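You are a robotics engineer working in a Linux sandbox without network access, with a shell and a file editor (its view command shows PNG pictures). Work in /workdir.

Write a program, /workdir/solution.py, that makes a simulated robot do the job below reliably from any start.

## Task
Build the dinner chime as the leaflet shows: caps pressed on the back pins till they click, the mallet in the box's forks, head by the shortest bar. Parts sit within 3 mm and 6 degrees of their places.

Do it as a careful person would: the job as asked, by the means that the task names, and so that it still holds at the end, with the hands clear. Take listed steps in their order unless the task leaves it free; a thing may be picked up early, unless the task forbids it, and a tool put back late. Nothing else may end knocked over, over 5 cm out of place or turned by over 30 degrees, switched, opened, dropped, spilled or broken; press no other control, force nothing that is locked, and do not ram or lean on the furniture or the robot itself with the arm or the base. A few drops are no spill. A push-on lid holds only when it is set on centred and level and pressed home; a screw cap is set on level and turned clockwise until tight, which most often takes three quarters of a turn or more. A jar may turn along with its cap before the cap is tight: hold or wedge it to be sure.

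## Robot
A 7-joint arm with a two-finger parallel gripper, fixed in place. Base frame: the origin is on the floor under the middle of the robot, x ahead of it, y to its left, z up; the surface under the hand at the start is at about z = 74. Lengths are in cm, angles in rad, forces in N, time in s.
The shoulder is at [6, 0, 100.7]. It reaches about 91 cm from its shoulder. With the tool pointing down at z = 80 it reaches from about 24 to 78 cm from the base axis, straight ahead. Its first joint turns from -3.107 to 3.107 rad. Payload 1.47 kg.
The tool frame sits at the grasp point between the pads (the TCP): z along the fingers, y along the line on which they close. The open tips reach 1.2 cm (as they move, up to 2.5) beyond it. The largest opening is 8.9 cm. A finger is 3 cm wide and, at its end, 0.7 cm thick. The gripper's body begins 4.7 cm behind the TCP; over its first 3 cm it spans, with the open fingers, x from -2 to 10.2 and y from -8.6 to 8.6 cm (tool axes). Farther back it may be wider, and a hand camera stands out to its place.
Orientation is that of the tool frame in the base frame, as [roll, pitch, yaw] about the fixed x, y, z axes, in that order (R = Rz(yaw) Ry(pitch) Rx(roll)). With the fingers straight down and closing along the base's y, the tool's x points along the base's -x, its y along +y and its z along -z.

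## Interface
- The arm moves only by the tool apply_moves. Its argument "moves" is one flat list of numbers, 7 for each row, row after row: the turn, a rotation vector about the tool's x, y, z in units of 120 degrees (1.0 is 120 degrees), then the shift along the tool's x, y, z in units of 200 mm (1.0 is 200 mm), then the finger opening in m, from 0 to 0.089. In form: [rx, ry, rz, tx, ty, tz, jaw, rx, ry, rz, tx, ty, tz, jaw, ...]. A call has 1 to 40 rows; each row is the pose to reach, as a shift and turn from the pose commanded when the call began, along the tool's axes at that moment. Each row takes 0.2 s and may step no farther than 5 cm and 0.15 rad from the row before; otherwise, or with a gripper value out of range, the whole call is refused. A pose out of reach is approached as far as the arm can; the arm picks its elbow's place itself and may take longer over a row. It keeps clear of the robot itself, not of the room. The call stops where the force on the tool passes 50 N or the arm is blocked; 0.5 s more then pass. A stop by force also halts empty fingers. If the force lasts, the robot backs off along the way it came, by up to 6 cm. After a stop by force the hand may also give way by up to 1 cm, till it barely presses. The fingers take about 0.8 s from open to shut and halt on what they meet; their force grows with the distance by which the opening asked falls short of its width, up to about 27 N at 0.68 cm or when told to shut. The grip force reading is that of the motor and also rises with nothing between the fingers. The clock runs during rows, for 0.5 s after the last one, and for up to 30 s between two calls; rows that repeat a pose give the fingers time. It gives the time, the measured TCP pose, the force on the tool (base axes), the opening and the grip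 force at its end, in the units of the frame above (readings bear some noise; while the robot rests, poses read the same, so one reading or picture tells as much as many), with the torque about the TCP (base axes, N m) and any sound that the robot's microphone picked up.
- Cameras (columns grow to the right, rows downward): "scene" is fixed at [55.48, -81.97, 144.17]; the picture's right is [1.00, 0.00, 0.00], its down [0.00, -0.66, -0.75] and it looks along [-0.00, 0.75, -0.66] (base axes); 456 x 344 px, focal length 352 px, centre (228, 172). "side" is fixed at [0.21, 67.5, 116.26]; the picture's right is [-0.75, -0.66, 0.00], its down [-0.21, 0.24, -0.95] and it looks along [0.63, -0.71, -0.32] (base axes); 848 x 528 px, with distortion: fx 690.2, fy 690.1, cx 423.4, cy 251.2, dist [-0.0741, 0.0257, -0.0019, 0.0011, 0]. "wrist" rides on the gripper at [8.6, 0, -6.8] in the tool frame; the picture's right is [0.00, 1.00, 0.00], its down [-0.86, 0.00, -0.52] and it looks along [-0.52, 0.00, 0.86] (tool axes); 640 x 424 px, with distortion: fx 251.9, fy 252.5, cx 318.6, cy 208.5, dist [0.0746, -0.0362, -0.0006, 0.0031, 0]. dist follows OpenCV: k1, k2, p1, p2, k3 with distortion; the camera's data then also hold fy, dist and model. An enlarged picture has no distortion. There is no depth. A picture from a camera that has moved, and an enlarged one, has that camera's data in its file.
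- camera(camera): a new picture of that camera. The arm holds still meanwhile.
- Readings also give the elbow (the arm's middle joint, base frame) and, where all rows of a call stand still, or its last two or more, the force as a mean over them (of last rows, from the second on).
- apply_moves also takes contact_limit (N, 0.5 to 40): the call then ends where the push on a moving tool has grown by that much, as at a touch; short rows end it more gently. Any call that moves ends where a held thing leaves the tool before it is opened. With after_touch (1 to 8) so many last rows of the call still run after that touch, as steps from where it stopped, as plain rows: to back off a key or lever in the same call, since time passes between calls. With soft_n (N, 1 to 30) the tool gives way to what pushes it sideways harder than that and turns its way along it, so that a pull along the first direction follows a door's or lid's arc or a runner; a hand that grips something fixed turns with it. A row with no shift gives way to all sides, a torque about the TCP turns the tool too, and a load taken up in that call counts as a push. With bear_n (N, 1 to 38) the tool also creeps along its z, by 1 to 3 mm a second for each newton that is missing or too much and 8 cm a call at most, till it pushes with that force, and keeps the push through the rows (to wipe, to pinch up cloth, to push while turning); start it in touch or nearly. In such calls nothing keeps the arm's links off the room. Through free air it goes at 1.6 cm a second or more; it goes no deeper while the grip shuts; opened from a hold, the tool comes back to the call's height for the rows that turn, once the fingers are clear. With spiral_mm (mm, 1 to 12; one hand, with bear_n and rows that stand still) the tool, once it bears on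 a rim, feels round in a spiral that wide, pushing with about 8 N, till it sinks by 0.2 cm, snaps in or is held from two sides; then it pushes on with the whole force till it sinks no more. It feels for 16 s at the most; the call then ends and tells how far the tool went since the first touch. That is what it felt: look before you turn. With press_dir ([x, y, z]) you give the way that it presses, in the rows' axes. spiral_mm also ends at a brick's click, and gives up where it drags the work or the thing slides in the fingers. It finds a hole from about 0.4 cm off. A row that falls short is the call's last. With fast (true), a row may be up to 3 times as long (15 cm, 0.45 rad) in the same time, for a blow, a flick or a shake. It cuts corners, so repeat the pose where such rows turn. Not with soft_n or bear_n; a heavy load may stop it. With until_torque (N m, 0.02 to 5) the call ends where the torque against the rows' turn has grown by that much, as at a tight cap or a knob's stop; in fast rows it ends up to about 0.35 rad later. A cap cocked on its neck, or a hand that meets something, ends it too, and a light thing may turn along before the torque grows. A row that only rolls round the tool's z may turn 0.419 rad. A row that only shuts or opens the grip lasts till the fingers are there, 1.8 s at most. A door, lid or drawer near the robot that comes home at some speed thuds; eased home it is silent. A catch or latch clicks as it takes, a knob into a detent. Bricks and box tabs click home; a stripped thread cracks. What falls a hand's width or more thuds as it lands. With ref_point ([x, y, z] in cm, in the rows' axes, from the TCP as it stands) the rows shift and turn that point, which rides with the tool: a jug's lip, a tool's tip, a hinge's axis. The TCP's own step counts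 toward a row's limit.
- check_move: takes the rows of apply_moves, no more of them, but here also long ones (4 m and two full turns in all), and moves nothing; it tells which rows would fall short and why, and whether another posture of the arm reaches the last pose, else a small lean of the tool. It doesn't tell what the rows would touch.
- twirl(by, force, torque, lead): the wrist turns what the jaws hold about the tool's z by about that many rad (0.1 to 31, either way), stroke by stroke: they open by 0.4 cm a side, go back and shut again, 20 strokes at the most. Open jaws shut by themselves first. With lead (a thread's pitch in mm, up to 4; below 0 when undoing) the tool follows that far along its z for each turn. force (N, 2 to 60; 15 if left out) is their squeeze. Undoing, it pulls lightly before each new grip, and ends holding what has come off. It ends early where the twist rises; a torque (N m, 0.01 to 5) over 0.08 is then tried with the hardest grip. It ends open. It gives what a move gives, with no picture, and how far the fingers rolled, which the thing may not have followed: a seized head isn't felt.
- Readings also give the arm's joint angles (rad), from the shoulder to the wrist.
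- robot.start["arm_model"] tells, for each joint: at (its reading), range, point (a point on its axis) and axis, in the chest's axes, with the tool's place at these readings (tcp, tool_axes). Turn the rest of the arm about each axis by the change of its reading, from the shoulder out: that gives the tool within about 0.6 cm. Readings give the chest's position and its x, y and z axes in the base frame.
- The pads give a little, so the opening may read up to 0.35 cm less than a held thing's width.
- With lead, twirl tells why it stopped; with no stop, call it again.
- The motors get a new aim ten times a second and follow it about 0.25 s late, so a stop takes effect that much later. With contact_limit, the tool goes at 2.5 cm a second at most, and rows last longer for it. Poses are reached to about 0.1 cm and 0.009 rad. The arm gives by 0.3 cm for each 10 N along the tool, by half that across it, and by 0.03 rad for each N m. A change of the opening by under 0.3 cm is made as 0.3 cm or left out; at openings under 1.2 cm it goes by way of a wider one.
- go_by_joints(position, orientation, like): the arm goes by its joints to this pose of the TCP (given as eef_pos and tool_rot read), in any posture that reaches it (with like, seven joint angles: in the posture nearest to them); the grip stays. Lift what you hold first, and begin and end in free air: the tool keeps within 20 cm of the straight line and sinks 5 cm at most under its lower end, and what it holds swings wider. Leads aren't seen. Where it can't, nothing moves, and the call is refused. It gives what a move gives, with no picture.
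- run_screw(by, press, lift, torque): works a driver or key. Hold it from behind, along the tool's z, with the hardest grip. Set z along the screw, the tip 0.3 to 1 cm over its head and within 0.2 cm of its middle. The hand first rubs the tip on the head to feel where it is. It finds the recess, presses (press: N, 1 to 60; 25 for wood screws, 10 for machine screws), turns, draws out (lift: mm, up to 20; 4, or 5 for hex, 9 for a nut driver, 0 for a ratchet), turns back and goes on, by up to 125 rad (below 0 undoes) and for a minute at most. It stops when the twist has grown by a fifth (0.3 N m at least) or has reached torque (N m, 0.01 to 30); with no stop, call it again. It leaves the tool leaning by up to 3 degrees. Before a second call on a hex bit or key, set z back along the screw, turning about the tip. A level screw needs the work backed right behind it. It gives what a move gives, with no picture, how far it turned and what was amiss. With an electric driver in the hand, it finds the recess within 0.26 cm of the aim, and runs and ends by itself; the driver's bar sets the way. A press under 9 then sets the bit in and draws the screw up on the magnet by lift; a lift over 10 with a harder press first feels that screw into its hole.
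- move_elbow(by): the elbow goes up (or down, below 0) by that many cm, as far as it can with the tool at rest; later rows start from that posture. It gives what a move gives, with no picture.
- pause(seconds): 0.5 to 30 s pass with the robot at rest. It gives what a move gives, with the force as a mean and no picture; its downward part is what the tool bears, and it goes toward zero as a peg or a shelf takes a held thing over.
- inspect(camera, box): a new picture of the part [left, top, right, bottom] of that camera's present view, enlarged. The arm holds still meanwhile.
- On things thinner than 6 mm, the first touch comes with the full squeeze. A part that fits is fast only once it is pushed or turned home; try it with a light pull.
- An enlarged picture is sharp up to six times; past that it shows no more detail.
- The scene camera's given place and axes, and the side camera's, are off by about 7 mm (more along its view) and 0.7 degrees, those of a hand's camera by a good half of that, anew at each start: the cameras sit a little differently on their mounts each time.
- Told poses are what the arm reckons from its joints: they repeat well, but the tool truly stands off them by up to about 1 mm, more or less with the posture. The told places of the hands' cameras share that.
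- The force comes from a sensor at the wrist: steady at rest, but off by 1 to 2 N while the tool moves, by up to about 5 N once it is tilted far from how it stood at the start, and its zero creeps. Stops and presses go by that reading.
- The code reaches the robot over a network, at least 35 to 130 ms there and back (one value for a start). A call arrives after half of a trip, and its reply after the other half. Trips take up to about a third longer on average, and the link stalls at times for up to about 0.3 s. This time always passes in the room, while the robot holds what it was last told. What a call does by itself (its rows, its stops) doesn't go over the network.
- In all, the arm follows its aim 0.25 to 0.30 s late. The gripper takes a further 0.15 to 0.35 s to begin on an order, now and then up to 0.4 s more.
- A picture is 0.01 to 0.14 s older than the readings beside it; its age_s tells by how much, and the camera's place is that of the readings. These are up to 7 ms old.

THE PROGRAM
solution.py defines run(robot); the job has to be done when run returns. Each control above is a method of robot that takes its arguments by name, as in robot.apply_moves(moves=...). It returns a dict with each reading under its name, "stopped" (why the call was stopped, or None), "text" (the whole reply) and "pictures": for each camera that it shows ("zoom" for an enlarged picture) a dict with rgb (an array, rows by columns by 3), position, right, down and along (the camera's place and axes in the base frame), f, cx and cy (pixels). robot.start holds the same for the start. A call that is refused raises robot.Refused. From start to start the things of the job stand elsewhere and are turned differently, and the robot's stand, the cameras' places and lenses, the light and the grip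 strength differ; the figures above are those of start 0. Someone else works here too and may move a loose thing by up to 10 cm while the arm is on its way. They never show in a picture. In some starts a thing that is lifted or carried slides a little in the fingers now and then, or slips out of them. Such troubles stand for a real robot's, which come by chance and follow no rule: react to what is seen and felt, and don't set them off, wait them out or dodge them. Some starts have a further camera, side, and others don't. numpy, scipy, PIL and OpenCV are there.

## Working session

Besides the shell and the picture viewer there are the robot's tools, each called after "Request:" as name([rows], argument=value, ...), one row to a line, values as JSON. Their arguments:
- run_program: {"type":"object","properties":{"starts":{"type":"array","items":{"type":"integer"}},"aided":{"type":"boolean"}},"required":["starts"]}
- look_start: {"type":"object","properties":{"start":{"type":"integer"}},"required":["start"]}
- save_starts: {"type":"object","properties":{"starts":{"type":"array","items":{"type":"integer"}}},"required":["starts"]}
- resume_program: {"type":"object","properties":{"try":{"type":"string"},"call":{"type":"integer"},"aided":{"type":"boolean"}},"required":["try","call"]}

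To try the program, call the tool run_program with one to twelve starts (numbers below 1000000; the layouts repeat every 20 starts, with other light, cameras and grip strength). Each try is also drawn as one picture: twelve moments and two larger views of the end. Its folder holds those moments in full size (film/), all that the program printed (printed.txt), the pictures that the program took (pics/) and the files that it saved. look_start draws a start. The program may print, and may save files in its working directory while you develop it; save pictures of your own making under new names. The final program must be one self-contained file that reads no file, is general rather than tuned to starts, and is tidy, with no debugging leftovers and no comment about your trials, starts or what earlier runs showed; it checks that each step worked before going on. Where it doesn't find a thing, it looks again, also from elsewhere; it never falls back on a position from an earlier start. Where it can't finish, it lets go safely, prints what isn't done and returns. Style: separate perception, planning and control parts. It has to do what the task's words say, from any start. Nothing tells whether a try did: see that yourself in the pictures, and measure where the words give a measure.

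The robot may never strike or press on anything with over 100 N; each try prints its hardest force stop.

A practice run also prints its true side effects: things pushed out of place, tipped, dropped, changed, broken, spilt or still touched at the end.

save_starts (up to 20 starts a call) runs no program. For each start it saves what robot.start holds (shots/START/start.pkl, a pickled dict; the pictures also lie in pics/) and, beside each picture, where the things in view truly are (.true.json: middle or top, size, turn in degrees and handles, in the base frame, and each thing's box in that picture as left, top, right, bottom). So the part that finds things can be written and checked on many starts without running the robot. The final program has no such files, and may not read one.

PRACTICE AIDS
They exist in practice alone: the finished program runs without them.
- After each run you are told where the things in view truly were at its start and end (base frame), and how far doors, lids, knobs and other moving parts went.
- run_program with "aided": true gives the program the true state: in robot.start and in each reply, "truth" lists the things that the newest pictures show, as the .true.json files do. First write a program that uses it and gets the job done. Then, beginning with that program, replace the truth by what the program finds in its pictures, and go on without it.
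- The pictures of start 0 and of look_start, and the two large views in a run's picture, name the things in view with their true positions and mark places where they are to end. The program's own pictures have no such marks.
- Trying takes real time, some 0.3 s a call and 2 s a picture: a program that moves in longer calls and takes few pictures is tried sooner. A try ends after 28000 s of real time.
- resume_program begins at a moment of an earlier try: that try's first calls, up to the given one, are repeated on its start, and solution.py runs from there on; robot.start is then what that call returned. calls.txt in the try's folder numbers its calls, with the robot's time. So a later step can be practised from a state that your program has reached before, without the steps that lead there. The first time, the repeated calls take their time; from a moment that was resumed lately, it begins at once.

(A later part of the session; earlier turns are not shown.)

View /workdir/runs/035_start410/film.png

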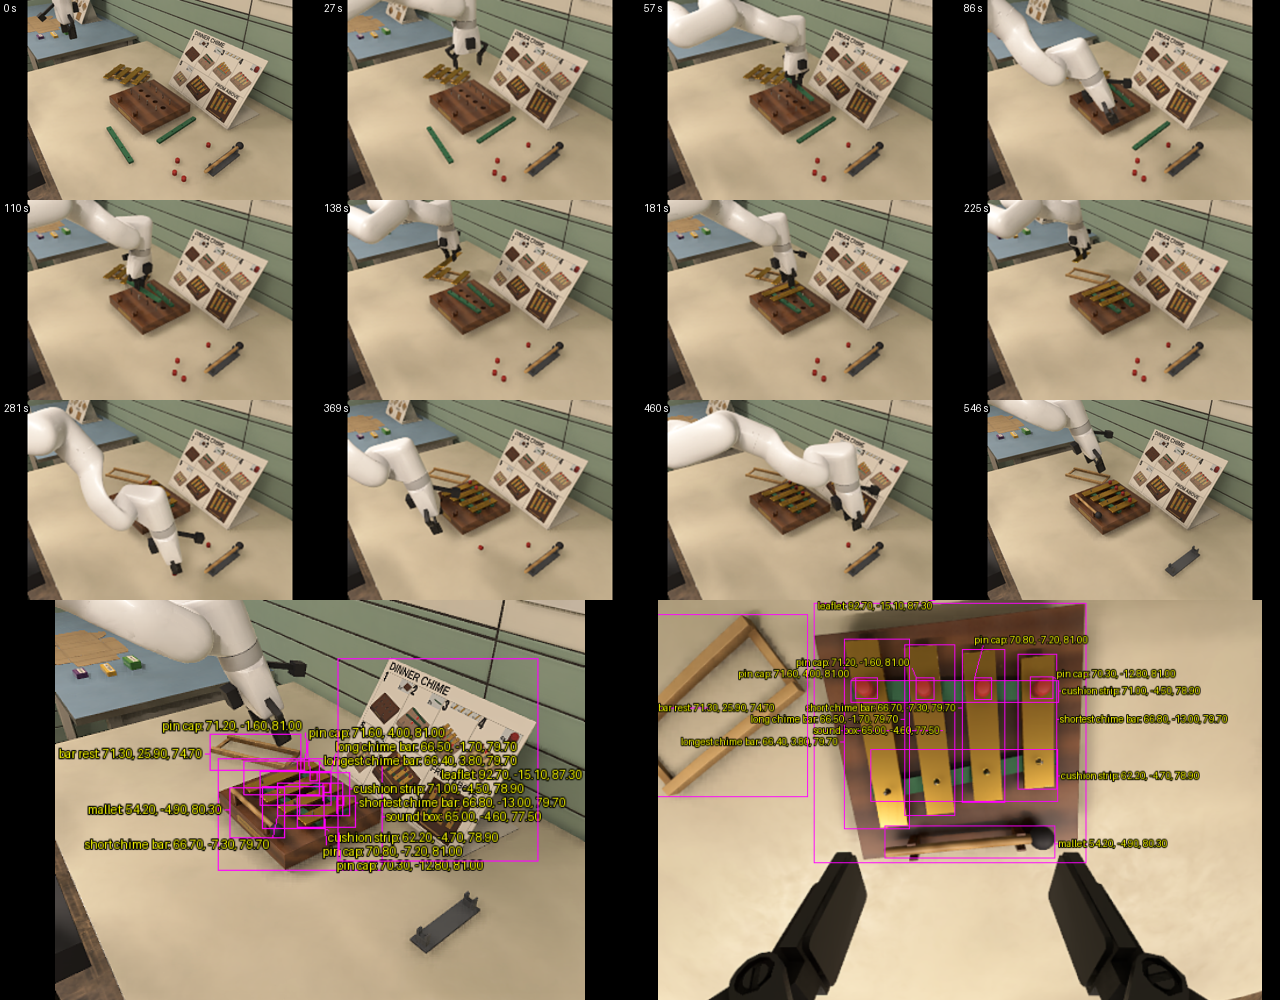

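Request:
run_program(starts=[420,421,422,423,424,425,426,427,428,429])

```text
start 420: the program ran to its end; ended at 422 s after 264 calls; force stops 0; side effects: none; picture: runs/036_start420/film.png
truly, at the start (base frame, cm): sound box middle [64.3, -3.7, 77.5], turned -90.0 degrees; cushion strip middle [58.9, -26.3, 74.5], turned -1.0 degrees; cushion strip middle [57.3, -30.5, 74.5], turned 2.0 degrees; longest chime bar middle [62.1, 25.1, 75.7], turned -120.0 degrees; long chime bar middle [67.8, 34.8, 75.7], turned -120.0 degrees; short chime bar middle [59.3, 20.3, 75.7], turned -120.0 degrees; shortest chime bar middle [64.9, 29.9, 75.7], turned -120.0 degrees; mallet middle [50.5, -45.8, 76.5], turned 1.0 degrees; pin cap middle [45.4, -39.8, 74.8], turned -58.0 degrees; pin cap middle [52.0, -36.1, 74.8], turned -107.0 degrees; pin cap middle [56.2, -36.5, 74.8], turned -64.0 degrees; pin cap middle [73.5, -44.1, 74.8], turned 99.0 degrees; bar rest middle [63.5, 27.5, 74.7], turned -120.0 degrees
truly, at the end (base frame, cm): sound box middle [64.3, -3.7, 77.5], turned -90.0 degrees; cushion strip middle [61.5, -3.7, 78.9], turned 96.0 degrees; cushion strip middle [70.2, -3.7, 78.9], turned 84.0 degrees; longest chime bar middle [65.8, 4.6, 79.7], turned -90.0 degrees; long chime bar middle [65.8, -0.9, 79.7], turned -90.0 degrees; short chime bar middle [65.9, -6.5, 79.7], turned -90.0 degrees; shortest chime bar middle [65.9, -12.1, 79.7], turned -90.0 degrees; mallet middle [53.4, -3.7, 80.3], turned -90.0 degrees; pin cap middle [70.5, -0.9, 81.0], turned -18.0 degrees; pin cap middle [71.1, 4.7, 81.0], turned -74.0 degrees; pin cap middle [70.0, -6.5, 81.0], turned -30.0 degrees; pin cap middle [69.4, -12.1, 81.0],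 turned 147.0 degrees; bar rest middle [63.5, 27.5, 74.7], turned -120.0 degrees; leaflet middle [94.4, -19.2, 87.3], turned -83.0 degrees
The dinner chime is built.

start 421: the program ran to its end; ended at 498 s after 314 calls; force stops 0; side effects: none; picture: runs/036_start421/film.png
truly, at the start (base frame, cm): sound box middle [65.8, -4.9, 77.5], turned -85.0 degrees; cushion strip middle [40.4, -21.3, 74.5], turned -28.0 degrees; cushion strip middle [68.4, -25.7, 74.5], turned -15.0 degrees; longest chime bar middle [70.1, 24.4, 75.7], turned -84.0 degrees; long chime bar middle [68.8, 35.5, 75.7], turned -84.0 degrees; short chime bar middle [70.7, 18.8, 75.7], turned -84.0 degrees; shortest chime bar middle [69.5, 29.9, 75.7], turned -84.0 degrees; mallet middle [69.2, -45.4, 76.5], turned -27.0 degrees; pin cap middle [40.0, -29.7, 74.8], turned -94.0 degrees; pin cap middle [53.9, -29.6, 74.8], turned 92.0 degrees; pin cap middle [56.4, -34.7, 74.8], turned -73.0 degrees; pin cap middle [76.3, -36.0, 74.8], turned -83.0 degrees
truly, at the end (base frame, cm): sound box middle [65.8, -4.9, 77.5], turned -85.0 degrees; cushion strip middle [71.6, -4.4, 78.9], turned -91.0 degrees; cushion strip middle [62.9, -5.2, 78.9], turned -79.0 degrees; longest chime bar middle [66.5, 3.6, 79.7], turned -85.0 degrees; long chime bar middle [67.0, -2.0, 79.7], turned -85.0 degrees; short chime bar middle [67.5, -7.5, 79.7], turned -85.0 degrees; shortest chime bar middle [68.0, -13.1, 79.7], turned -85.0 degrees; mallet middle [54.9, -5.9, 80.3], turned -85.0 degrees; pin cap middle [71.6, -7.2, 81.0], turned -55.0 degrees; pin cap middle [71.8, 4.1, 81.0], turned 133.0 degrees; pin cap middle [71.7, -1.6, 81.0], turned -30.0 degrees; pin cap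 middle [71.6, -12.8, 81.0], turned -89.0 degrees; leaflet middle [93.1, -5.1, 87.3], turned -83.0 degrees; bar rest middle [69.8, 27.1, 74.7], turned -84.0 degrees
cap of the long bar: a cap slipped out of the fingers
The dinner chime is built.

start 422: the program ran to its end; ended at 461 s after 288 calls; force stops 0; side effects: none; picture: runs/036_start422/film.png
truly, at the start (base frame, cm): sound box middle [52.3, -40.4, 77.5], turned -144.0 degrees; cushion strip middle [41.8, -71.9, 74.5], turned -135.0 degrees; cushion strip middle [33.3, -57.7, 74.5], turned -47.0 degrees; longest chime bar middle [71.2, -20.4, 75.7], turned -141.0 degrees; long chime bar middle [79.9, -13.3, 75.7], turned -141.0 degrees; short chime bar middle [66.9, -23.9, 75.7], turned -141.0 degrees; shortest chime bar middle [75.5, -16.8, 75.7], turned -141.0 degrees; mallet middle [27.6, -67.0, 76.5], turned -55.0 degrees; pin cap middle [24.1, -33.1, 74.8], turned -16.0 degrees; pin cap middle [28.7, -37.0, 74.8], turned -161.0 degrees; pin cap middle [34.5, -65.6, 74.8], turned 96.0 degrees; pin cap middle [42.1, -57.5, 74.8], turned 74.0 degrees; bar rest middle [73.4, -18.6, 74.7], turned -141.0 degrees
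truly, at the end (base frame, cm): sound box middle [48.2, -34.8, 77.5], turned -142.0 degrees; cushion strip middle [46.5, -32.4, 78.9], turned -137.0 degrees; cushion strip middle [51.8, -39.4, 78.9], turned 32.0 degrees; longest chime bar middle [55.8, -30.9, 79.7], turned -143.0 degrees; long chime bar middle [51.3, -34.3, 79.7], turned -142.0 degrees; short chime bar middle [46.9, -37.8, 79.7], turned -143.0 degrees; shortest chime bar middle [42.5, -41.1, 79.7], turned -142.0 degrees; mallet middle [41.5, -26.1, 80.3], turned -142.0 degrees; pin cap middle [49.4, -41.0, 81.0], turned 5.0 degrees; pin cap middle [44.6, -44.0, 81.0], turned -153.0 degrees; pin cap middle [54.2, -38.0, 81.0], turned 132.0 degrees; pin cap middle [59.0, -35.0, 81.0], turned 102.0 degrees; bar rest middle [73.4, -18.6, 74.7], turned -141.0 degrees; leaflet middle [69.1, -66.2, 87.3], turned -126.0 degrees
The dinner chime is built.

start 423: the program ran to its end; ended at 400 s after 242 calls; force stops 0; side effects: none; picture: runs/036_start423/film.png
truly, at the start (base frame, cm): sound box middle [64.6, -6.6, 77.5], turned 17.0 degrees; cushion strip middle [37.3, -19.3, 74.5], turned -110.0 degrees; cushion strip middle [55.9, -31.5, 74.5], turned 5.0 degrees; longest chime bar middle [54.1, 22.2, 75.7], turned -101.0 degrees; long chime bar middle [56.3, 33.1, 75.7], turned -101.0 degrees; short chime bar middle [53.0, 16.7, 75.7], turned -101.0 degrees; shortest chime bar middle [55.2, 27.6, 75.7], turned -101.0 degrees; mallet middle [58.8, -44.9, 76.5], turned -7.0 degrees; pin cap middle [49.6, -37.3, 74.8], turned -81.0 degrees; pin cap middle [57.2, -39.4, 74.8], turned -90.0 degrees; pin cap middle [69.5, -31.0, 74.8], turned -20.0 degrees; pin cap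 middle [57.1, -26.4, 74.8], turned -168.0 degrees; bar rest middle [54.7, 24.9, 74.7], turned -101.0 degrees
truly, at the end (base frame, cm): sound box middle [64.6, -6.6, 77.5], turned 17.0 degrees; cushion strip middle [62.9, -1.0, 78.9], turned -168.0 degrees; cushion strip middle [65.5, -9.4, 78.9], turned 23.0 degrees; longest chime bar middle [56.1, -7.6, 79.7], turned -163.0 degrees; long chime bar middle [61.5, -6.0, 79.7], turned -163.0 degrees; short chime bar middle [66.8, -4.3, 79.7], turned -163.0 degrees; shortest chime bar middle [72.2, -2.8, 79.7], turned -163.0 degrees; mallet middle [67.9, -17.0, 80.3], turned 17.0 degrees; pin cap middle [60.1, -1.6, 81.0], turned -43.0 degrees; pin cap middle [54.6, -2.7, 81.0], turned -60.0 degrees; pin cap middle [71.2, 0.7, 81.0], turned 3.0 degrees; pin cap middle [65.6, -0.4, 81.0], turned -137.0 degrees; leaflet middle [95.3, -5.2, 87.3], turned -96.0 degrees; bar rest middle [54.7, 24.9, 74.7], turned -101.0 degrees
The dinner chime is built.

start 424: the program ran to its end; ended at 529 s after 315 calls; force stops 0; side effects: none; picture: runs/036_start424/film.png
truly, at the start (base frame, cm): sound box middle [52.9, -46.8, 77.5], turned -138.0 degrees; cushion strip middle [34.5, -64.4, 74.5], turned 130.0 degrees; cushion strip middle [24.8, -31.6, 74.5], turned -118.0 degrees; longest chime bar middle [63.0, -17.0, 75.7], turned -142.0 degrees; long chime bar middle [71.8, -10.1, 75.7], turned -142.0 degrees; short chime bar middle [58.6, -20.5, 75.7], turned -142.0 degrees; shortest chime bar middle [67.4, -13.6, 75.7], turned -142.0 degrees; mallet middle [26.0, -79.5, 76.5], turned -84.0 degrees; pin cap middle [13.3, -62.6, 74.8], turned 78.0 degrees; pin cap middle [29.0,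 -50.5, 74.8], turned 0.0 degrees; pin cap middle [21.1, -55.5, 74.8], turned -26.0 degrees; pin cap middle [40.9, -77.7, 74.8], turned -156.0 degrees
truly, at the end (base frame, cm): sound box middle [52.9, -46.8, 77.5], turned -138.0 degrees; cushion strip middle [51.0, -44.7, 78.9], turned -132.0 degrees; cushion strip middle [56.9, -51.2, 78.9], turned -144.0 degrees; longest chime bar middle [60.1, -42.3, 79.7], turned -138.0 degrees; long chime bar middle [56.0, -46.1, 79.7], turned -138.0 degrees; short chime bar middle [51.9, -49.8, 79.7], turned -138.0 degrees; shortest chime bar middle [47.7, -53.5, 79.7], turned -138.0 degrees; mallet middle [45.5, -38.8, 80.3], turned -138.0 degrees; pin cap middle [54.6, -52.9, 81.0], turned 115.0 degrees; pin cap middle [63.6, -46.2, 81.0], turned 22.0 degrees; pin cap middle [59.1, -49.5, 81.0], turned 3.0 degrees; pin cap middle [50.0, -56.2, 81.0], turned -170.0 degrees; leaflet middle [68.8, -67.7, 87.3], turned -130.0 degrees; bar rest middle [65.2, -15.3, 74.7], turned -142.0 degrees
back cushion strip: a strip slipped out of the fingers
The dinner chime is built.

start 425: the program ran to its end; ended at 396 s after 241 calls; force stops 0; side effects: none; picture: runs/036_start425/film.png
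truly, at the start (base frame, cm): sound box middle [66.9, -9.3, 77.5], turned 3.0 degrees; cushion strip middle [40.1, -21.2, 74.5], turned 111.0 degrees; cushion strip middle [74.6, -26.9, 74.5], turned 0.0 degrees; longest chime bar middle [52.2, 18.1, 75.7], turned -104.0 degrees; long chime bar middle [55.0, 29.0, 75.7], turned -104.0 degrees; short chime bar middle [50.9, 12.7, 75.7], turned -104.0 degrees; shortest chime bar middle [53.6, 23.5, 75.7], turned -104.0 degrees; mallet middle [53.8, -43.6, 76.5], turned 7.0 degrees; pin cap middle [59.1, -31.2, 74.8], turned -69.0 degrees; pin cap middle [54.0, -36.1, 74.8], turned -66.0 degrees; pin cap middle [59.5, -38.3, 74.8], turned -87.0 degrees; pin cap middle [73.9, -39.8, 74.8], turned -107.0 degrees; bar rest middle [52.9, 20.8, 74.7], turned -104.0 degrees
truly, at the end (base frame, cm): sound box middle [66.8, -9.3, 77.5], turned 3.0 degrees; cushion strip middle [66.5, -3.5, 78.9], turned 177.0 degrees; cushion strip middle [66.9, -12.3, 78.9], turned 9.0 degrees; longest chime bar middle [58.3, -8.3, 79.7], turned -177.0 degrees; long chime bar middle [64.0, -8.1, 79.7], turned -177.0 degrees; short chime bar middle [69.5, -7.8, 79.7], turned -177.0 degrees; shortest chime bar middle [75.1, -7.5, 79.7], turned 3.0 degrees; mallet middle [67.5, -20.2, 80.3], turned 3.0 degrees; pin cap middle [63.7, -3.3, 81.0], turned -38.0 degrees; pin cap middle [58.1, -3.0, 81.0], turned -28.0 degrees; pin cap middle [69.3, -3.6, 81.0], turned -60.0 degrees; pin cap middle [74.9, -3.8, 81.0], turned -85.0 degrees; leaflet middle [93.2, -2.3, 87.3], turned -89.0 degrees; bar rest middle [52.9, 20.8, 74.7], turned -104.0 degrees; mallet holder middle [53.5, -43.7, 75.6], turned 7.0 degrees
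The dinner chime is built.

start 426: the program ran to its end; ended at 394 s after 248 calls; force stops 0; side effects: none; picture: runs/036_start426/film.png
truly, at the start (base frame, cm): sound box middle [61.7, -8.9, 77.5], turned -88.0 degrees; cushion strip middle [61.6, -25.2, 74.5], turned 0.0 degrees; cushion strip middle [51.3, -30.5, 74.5], turned -7.0 degrees; longest chime bar middle [54.6, 18.7, 75.7], turned -123.0 degrees; long chime bar middle [60.7, 28.0, 75.7], turned -123.0 degrees; short chime bar middle [51.5, 14.0, 75.7], turned -123.0 degrees; shortest chime bar middle [57.7, 23.3, 75.7], turned -123.0 degrees; mallet middle [67.7, -47.5, 76.5], turned -16.0 degrees; pin cap middle [56.1, -41.0, 74.8], turned -108.0 degrees; pin cap middle [57.6, -37.1, 74.8], turned -30.0 degrees; pin cap middle [71.5, -30.7, 74.8], turned -94.0 degrees; pin cap middle [81.0, -26.5, 74.8], turned -87.0 degrees; bar rest middle [56.1, 21.0, 74.7], turned -123.0 degrees; leaflet middle [89.7, -1.0, 87.3], turned -90.0 degrees
truly, at the end (base frame, cm): sound box middle [61.7, -8.9, 77.5], turned -88.0 degrees; cushion strip middle [58.8, -9.0, 78.9], turned 97.0 degrees; cushion strip middle [67.6, -8.8, 78.9], turned 86.0 degrees; longest chime bar middle [63.0, -0.5, 79.7], turned -89.0 degrees; long chime bar middle [63.2, -6.1, 79.7], turned -89.0 degrees; short chime bar middle [63.3, -11.6, 79.7], turned -89.0 degrees; shortest chime bar middle [63.4, -17.2, 79.7], turned -89.0 degrees; mallet middle [50.9, -9.2, 80.3], turned -88.0 degrees; pin cap middle [67.4, -11.5, 81.0], turned -86.0 degrees; pin cap middle [68.2, -0.3, 81.0], turned -1.0 degrees; pin cap middle [67.8, -5.9, 81.0], turned -66.0 degrees; pin cap middle [67.0, -17.1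, 81.0], turned -104.0 degrees; leaflet middle [89.7, -1.0, 87.3], turned -90.0 degrees; bar rest middle [56.1, 21.0, 74.7], turned -123.0 degrees
The dinner chime is built.

start 427: the program ran to its end; ended at 416 s after 264 calls; force stops 0; side effects: none; picture: runs/036_start427/film.png
truly, at the start (base frame, cm): sound box middle [66.5, 6.6, 77.5], turned -176.0 degrees; cushion strip middle [43.9, 5.0, 74.5], turned 78.0 degrees; cushion strip middle [61.9, -10.3, 74.5], turned 1.0 degrees; longest chime bar middle [57.9, 36.5, 75.7], turned -109.0 degrees; long chime bar middle [61.6, 47.1, 75.7], turned -109.0 degrees; short chime bar middle [56.1, 31.2, 75.7], turned -109.0 degrees; shortest chime bar middle [59.7, 41.8, 75.7], turned -109.0 degrees; mallet middle [52.9, -27.7, 76.5], turned 21.0 degrees; pin cap middle [55.3, -14.6, 74.8], turned -124.0 degrees; pin cap middle [70.2, -17.4, 74.8], turned -85.0 degrees; pin cap middle [75.8, -13.6, 74.8], turned -72.0 degrees; pin cap middle [65.8, -23.2, 74.8], turned 24.0 degrees; bar rest middle [58.8, 39.1, 74.7], turned -109.0 degrees
truly, at the end (base frame, cm): sound box middle [66.5, 6.6, 77.5], turned -176.0 degrees; cushion strip middle [67.0, 0.7, 78.9], turned -1.0 degrees; cushion strip middle [66.2, 9.4, 78.9], turned 10.0 degrees; longest chime bar middle [74.9, 5.8, 79.7], turned -176.0 degrees; long chime bar middle [69.4, 5.3, 79.7], turned -176.0 degrees; short chime bar middle [63.9, 4.8, 79.7], turned -176.0 degrees; shortest chime bar middle [58.3, 4.5, 79.7], turned -176.0 degrees; mallet middle [65.8, 17.4, 80.3], turned -176.0 degrees; pin cap middle [64.1, 0.7, 81.0], turned -114.0 degrees; pin cap middle [75.4, 0.5, 81.0], turned -41.0 degrees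; pin cap middle [58.5, 0.9, 81.0], turned -58.0 degrees; pin cap middle [69.7, 0.6, 81.0], turned 52.0 degrees; leaflet middle [95.0, 20.2, 87.3], turned -95.0 degrees; bar rest middle [58.8, 39.1, 74.7], turned -109.0 degrees; mallet holder middle [52.6, -27.8, 75.6], turned 21.0 degrees
long bar: a bar slipped out of the fingers
The dinner chime is built.

start 428: the program ran to its end; ended at 416 s after 265 calls; force stops 0; side effects: none; picture: runs/036_start428/film.png
truly, at the start (base frame, cm): sound box middle [52.1, -45.2, 77.5], turned -118.0 degrees; cushion strip middle [41.9, -67.3, 74.5], turned -43.0 degrees; cushion strip middle [20.1, -35.7, 74.5], turned 120.0 degrees; longest chime bar middle [65.9, -17.7, 75.7], turned -115.0 degrees; long chime bar middle [70.7, -7.6, 75.7], turned -115.0 degrees; short chime bar middle [63.5, -22.8, 75.7], turned -115.0 degrees; shortest chime bar middle [68.3, -12.6, 75.7], turned -115.0 degrees; mallet middle [22.1, -64.3, 76.5], turned -38.0 degrees; pin cap middle [32.2, -52.8, 74.8], turned -145.0 degrees; pin cap middle [25.4, -53.8, 74.8], turned -132.0 degrees; pin cap middle [29.5, -63.3, 74.8], turned -135.0 degrees; pin cap middle [34.2, -65.7, 74.8], turned -137.0 degrees; mallet holder middle [21.8, -64.1, 75.6], turned -38.0 degrees
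truly, at the end (base frame, cm): sound box middle [52.1, -45.2, 77.5], turned -118.0 degrees; cushion strip middle [49.5, -43.8, 78.9], turned -112.0 degrees; cushion strip middle [57.3, -47.9, 78.9], turned -124.0 degrees; longest chime bar middle [57.3, -38.5, 79.7], turned -118.0 degrees; long chime bar middle [54.6, -43.4, 79.7], turned -118.0 degrees; short chime bar middle [52.1, -48.3, 79.7], turned -118.0 degrees; shortest chime bar middle [49.5, -53.3, 79.7], turned -118.0 degrees; mallet middle [42.3, -40.2, 80.3], turned -118.0 degrees; pin cap middle [52.6, -55.0, 81.0], turned -173.0 degrees; pin cap middle [58.9, -45.6, 81.0], turned -101.0 degrees; pin cap middle [55.7, -50.3, 81.0], turned -103.0 degrees; pin cap middle [62.0, -40.9, 81.0], turned -101.0 degrees; leaflet middle [74.5, -63.7, 87.3], turned -133.0 degrees; bar rest middle [67.1, -15.2, 74.7], turned -115.0 degrees; mallet holder middle [21.8, -64.1, 75.6], turned -38.0 degrees
The dinner chime is built.

start 429: the program ran to its end; ended at 391 s after 243 calls; force stops 0; side effects: none; picture: runs/036_start429/film.png
truly, at the start (base frame, cm): sound box middle [64.0, 2.9, 77.5], turned -88.0 degrees; cushion strip middle [42.9, -0.2, 74.5], turned -107.0 degrees; cushion strip middle [58.5, -17.2, 74.5], turned 178.0 degrees; longest chime bar middle [55.6, 30.1, 75.7], turned -85.0 degrees; long chime bar middle [54.5, 41.2, 75.7], turned -85.0 degrees; short chime bar middle [56.1, 24.5, 75.7], turned -85.0 degrees; shortest chime bar middle [55.1, 35.6, 75.7], turned -85.0 degrees; mallet middle [55.9, -36.0, 76.5], turned -29.0 degrees; pin cap middle [44.1, -23.4, 74.8], turned -128.0 degrees; pin cap middle [70.0, -23.9, 74.8], turned 113.0 degrees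; pin cap middle [64.1, -24.0, 74.8], turned -104.0 degrees; pin cap middle [80.9, -33.3, 74.8], turned 29.0 degrees; mallet holder middle [55.7, -35.9, 75.6], turned -29.0 degrees
truly, at the end (base frame, cm): sound box middle [64.0, 2.9, 77.5], turned -88.0 degrees; cushion strip middle [69.9, 3.0, 78.9], turned -94.0 degrees; cushion strip middle [61.1, 2.7, 78.9], turned -82.0 degrees; longest chime bar middle [65.2, 11.3, 79.7], turned -88.0 degrees; long chime bar middle [65.4, 5.7, 79.7], turned -88.0 degrees; short chime bar middle [65.7, 0.1, 79.7], turned -88.0 degrees; shortest chime bar middle [65.8, -5.4, 79.7], turned -88.0 degrees; mallet middle [53.2, 2.5, 80.3], turned -88.0 degrees; pin cap middle [69.7, 0.3, 81.0], turned -93.0 degrees; pin cap middle [70.1, 5.9, 81.0], turned 133.0 degrees; pin cap middle [70.4, 11.5, 81.0], turned -77.0 degrees; pin cap middle [69.4, -5.3, 81.0], turned 25.0 degrees; leaflet middle [90.6, 10.7, 87.3], turned -95.0 degrees; mallet holder middle [55.7, -35.9, 75.6], turned -29.0 degrees; bar rest middle [55.3, 32.8, 74.7], turned -85.0 degrees
The dinner chime is built.
```

```bash
cd /workdir && python tools/end.py <<'E'
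420|64.3 -3.7 -90|61.5 -3.7 96 70.2 -3.7 84|65.8 4.6 -90 65.8 -0.9 -90 65.9 -6.5 -90 65.9 -12.1 -90|53.4 -3.7 -90|70.5 -0.9 71.1 4.7 70.0 -6.5 69.4 -12.1
421|65.8 -4.9 -85|71.6 -4.4 -91 62.9 -5.2 -79|66.5 3.6 -85 67.0 -2.0 -85 67.5 -7.5 -85 68.0 -13.1 -85|54.9 -5.9 -85|71.6 -7.2 71.8 4.1 71.7 -1.6 71.6 -12.8
422|48.2 -34.8 -142|46.5 -32.4 -137 51.8 -39.4 32|55.8 -30.9 -143 51.3 -34.3 -142 46.9 -37.8 -143 42.5 -41.1 -142|41.5 -26.1 -142|49.4 -41.0 44.6 -44.0 54.2 -38.0 59.0 -35.0
423|64.6 -6.6 17|62.9 -1.0 -168 65.5 -9.4 23|56.1 -7.6 -163 61.5 -6.0 -163 66.8 -4.3 -163 72.2 -2.8 -163|67.9 -17.0 17|60.1 -1.6 54.6 -2.7 71.2 0.7 65.6 -0.4
424|52.9 -46.8 -138|51.0 -44.7 -132 56.9 -51.2 -144|60.1 -42.3 -138 56.0 -46.1 -138 51.9 -49.8 -138 47.7 -53.5 -138|45.5 -38.8 -138|54.6 -52.9 63.6 -46.2 59.1 -49.5 50.0 -56.2
425|66.8 -9.3 3|66.5 -3.5 177 66.9 -12.3 9|58.3 -8.3 -177 64.0 -8.1 -177 69.5 -7.8 -177 75.1 -7.5 3|67.5 -20.2 3|63.7 -3.3 58.1 -3.0 69.3 -3.6 74.9 -3.8
426|61.7 -8.9 -88|58.8 -9.0 97 67.6 -8.8 86|63.0 -0.5 -89 63.2 -6.1 -89 63.3 -11.6 -89 63.4 -17.2 -89|50.9 -9.2 -88|67.4 -11.5 68.2 -0.3 67.8 -5.9 67.0 -17.1
427|66.5 6.6 -176|67.0 0.7 -1 66.2 9.4 10|74.9 5.8 -176 69.4 5.3 -176 63.9 4.8 -176 58.3 4.5 -176|65.8 17.4 -176|64.1 0.7 75.4 0.5 58.5 0.9 69.7 0.6
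428|52.1 -45.2 -118|49.5 -43.8 -112 57.3 -47.9 -124|57.3 -38.5 -118 54.6 -43.4 -118 52.1 -48.3 -118 49.5 -53.3 -118|42.3 -40.2 -118|52.6 -55.0 58.9 -45.6 55.7 -50.3 62.0 -40.9
429|64.0 2.9 -88|69.9 3.0 -94 61.1 2.7 -82|65.2 11.3 -88 65.4 5.7 -88 65.7 0.1 -88 65.8 -5.4 -88|53.2 2.5 -88|69.7 0.3 70.1 5.9 70.4 11.5 69.4 -5.3
E
md5sum solution.py /tmp/final_v2.py runs/03[56]_*/solution.py | awk '{print $1}' | uniq -c; ls runs/036_start422/film
```

```text
420 worst 1.2 mm (front cushion strip), 0.4 deg; mallet 0.4 mm
421 worst 1.0 mm (back cushion strip), 0.5 deg; mallet 0.3 mm
422 worst 1.1 mm (front cushion strip), 0.5 deg; mallet 0.6 mm
423 worst 1.0 mm (shortest bar), 0.5 deg; mallet 0.7 mm
424 worst 1.0 mm (mallet), 0.5 deg; mallet 1.0 mm
425 worst 1.7 mm (long bar), 0.4 deg; mallet 1.0 mm
426 worst 1.2 mm (mallet), 0.5 deg; mallet 1.2 mm
427 worst 1.6 mm (mallet), 0.4 deg; mallet 1.6 mm
428 worst 1.3 mm (long bar), 0.7 deg; mallet 1.3 mm
429 worst 1.2 mm (short bar), 0.4 deg; mallet 1.1 mm
     22 29c8b71bd8d2e5693ebfa87309d90459
00_0s.png
01_27s.png
02_52s.png
03_74s.png
04_104s.png
05_133s.png
06_168s.png
07_209s.png
08_265s.png
09_314s.png
10_389s.png
11_461s.png
```

View /workdir/runs/036_start422/film.png

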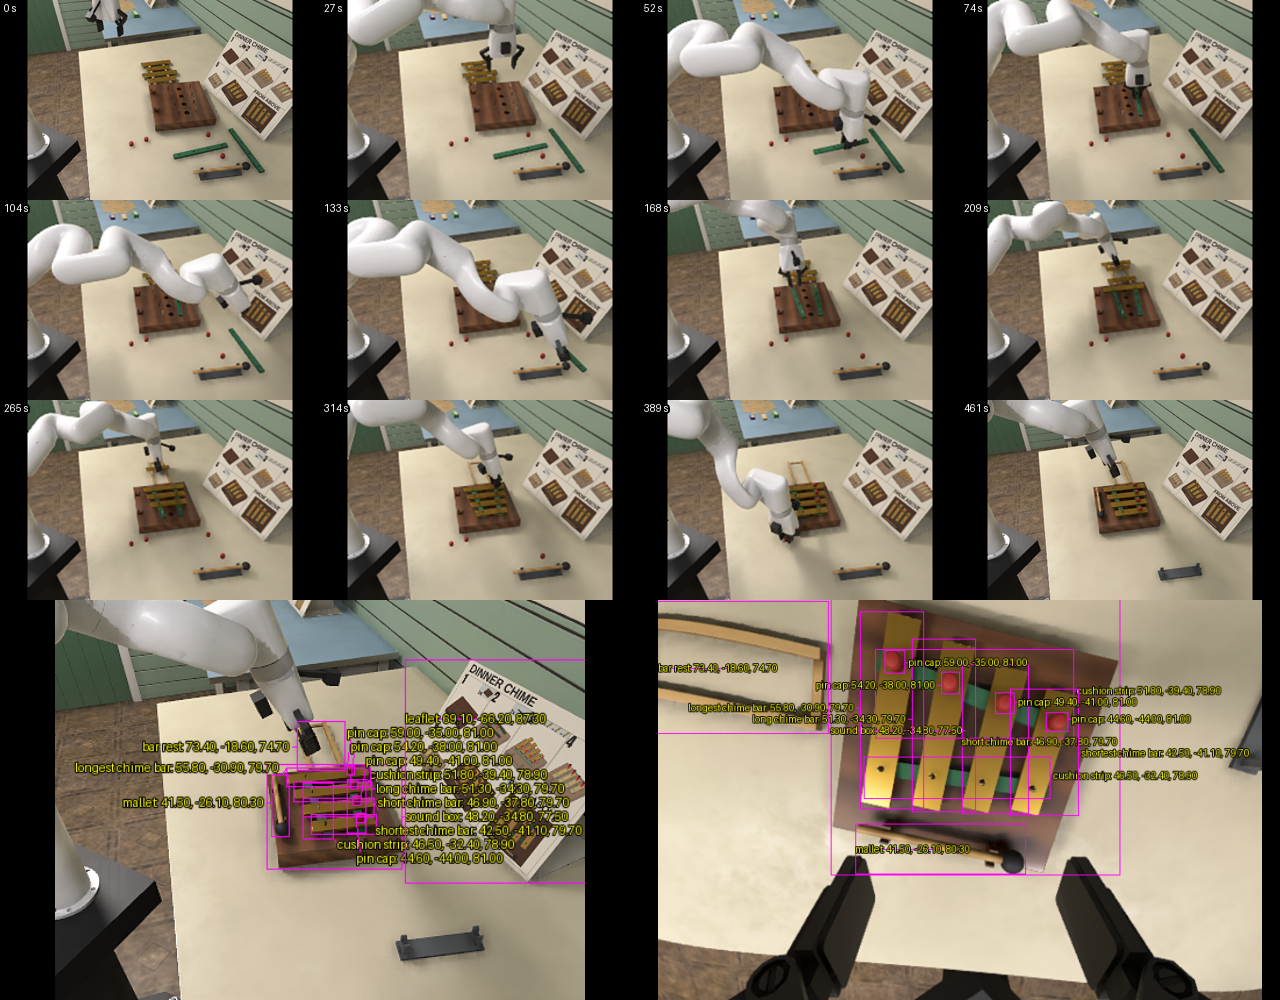

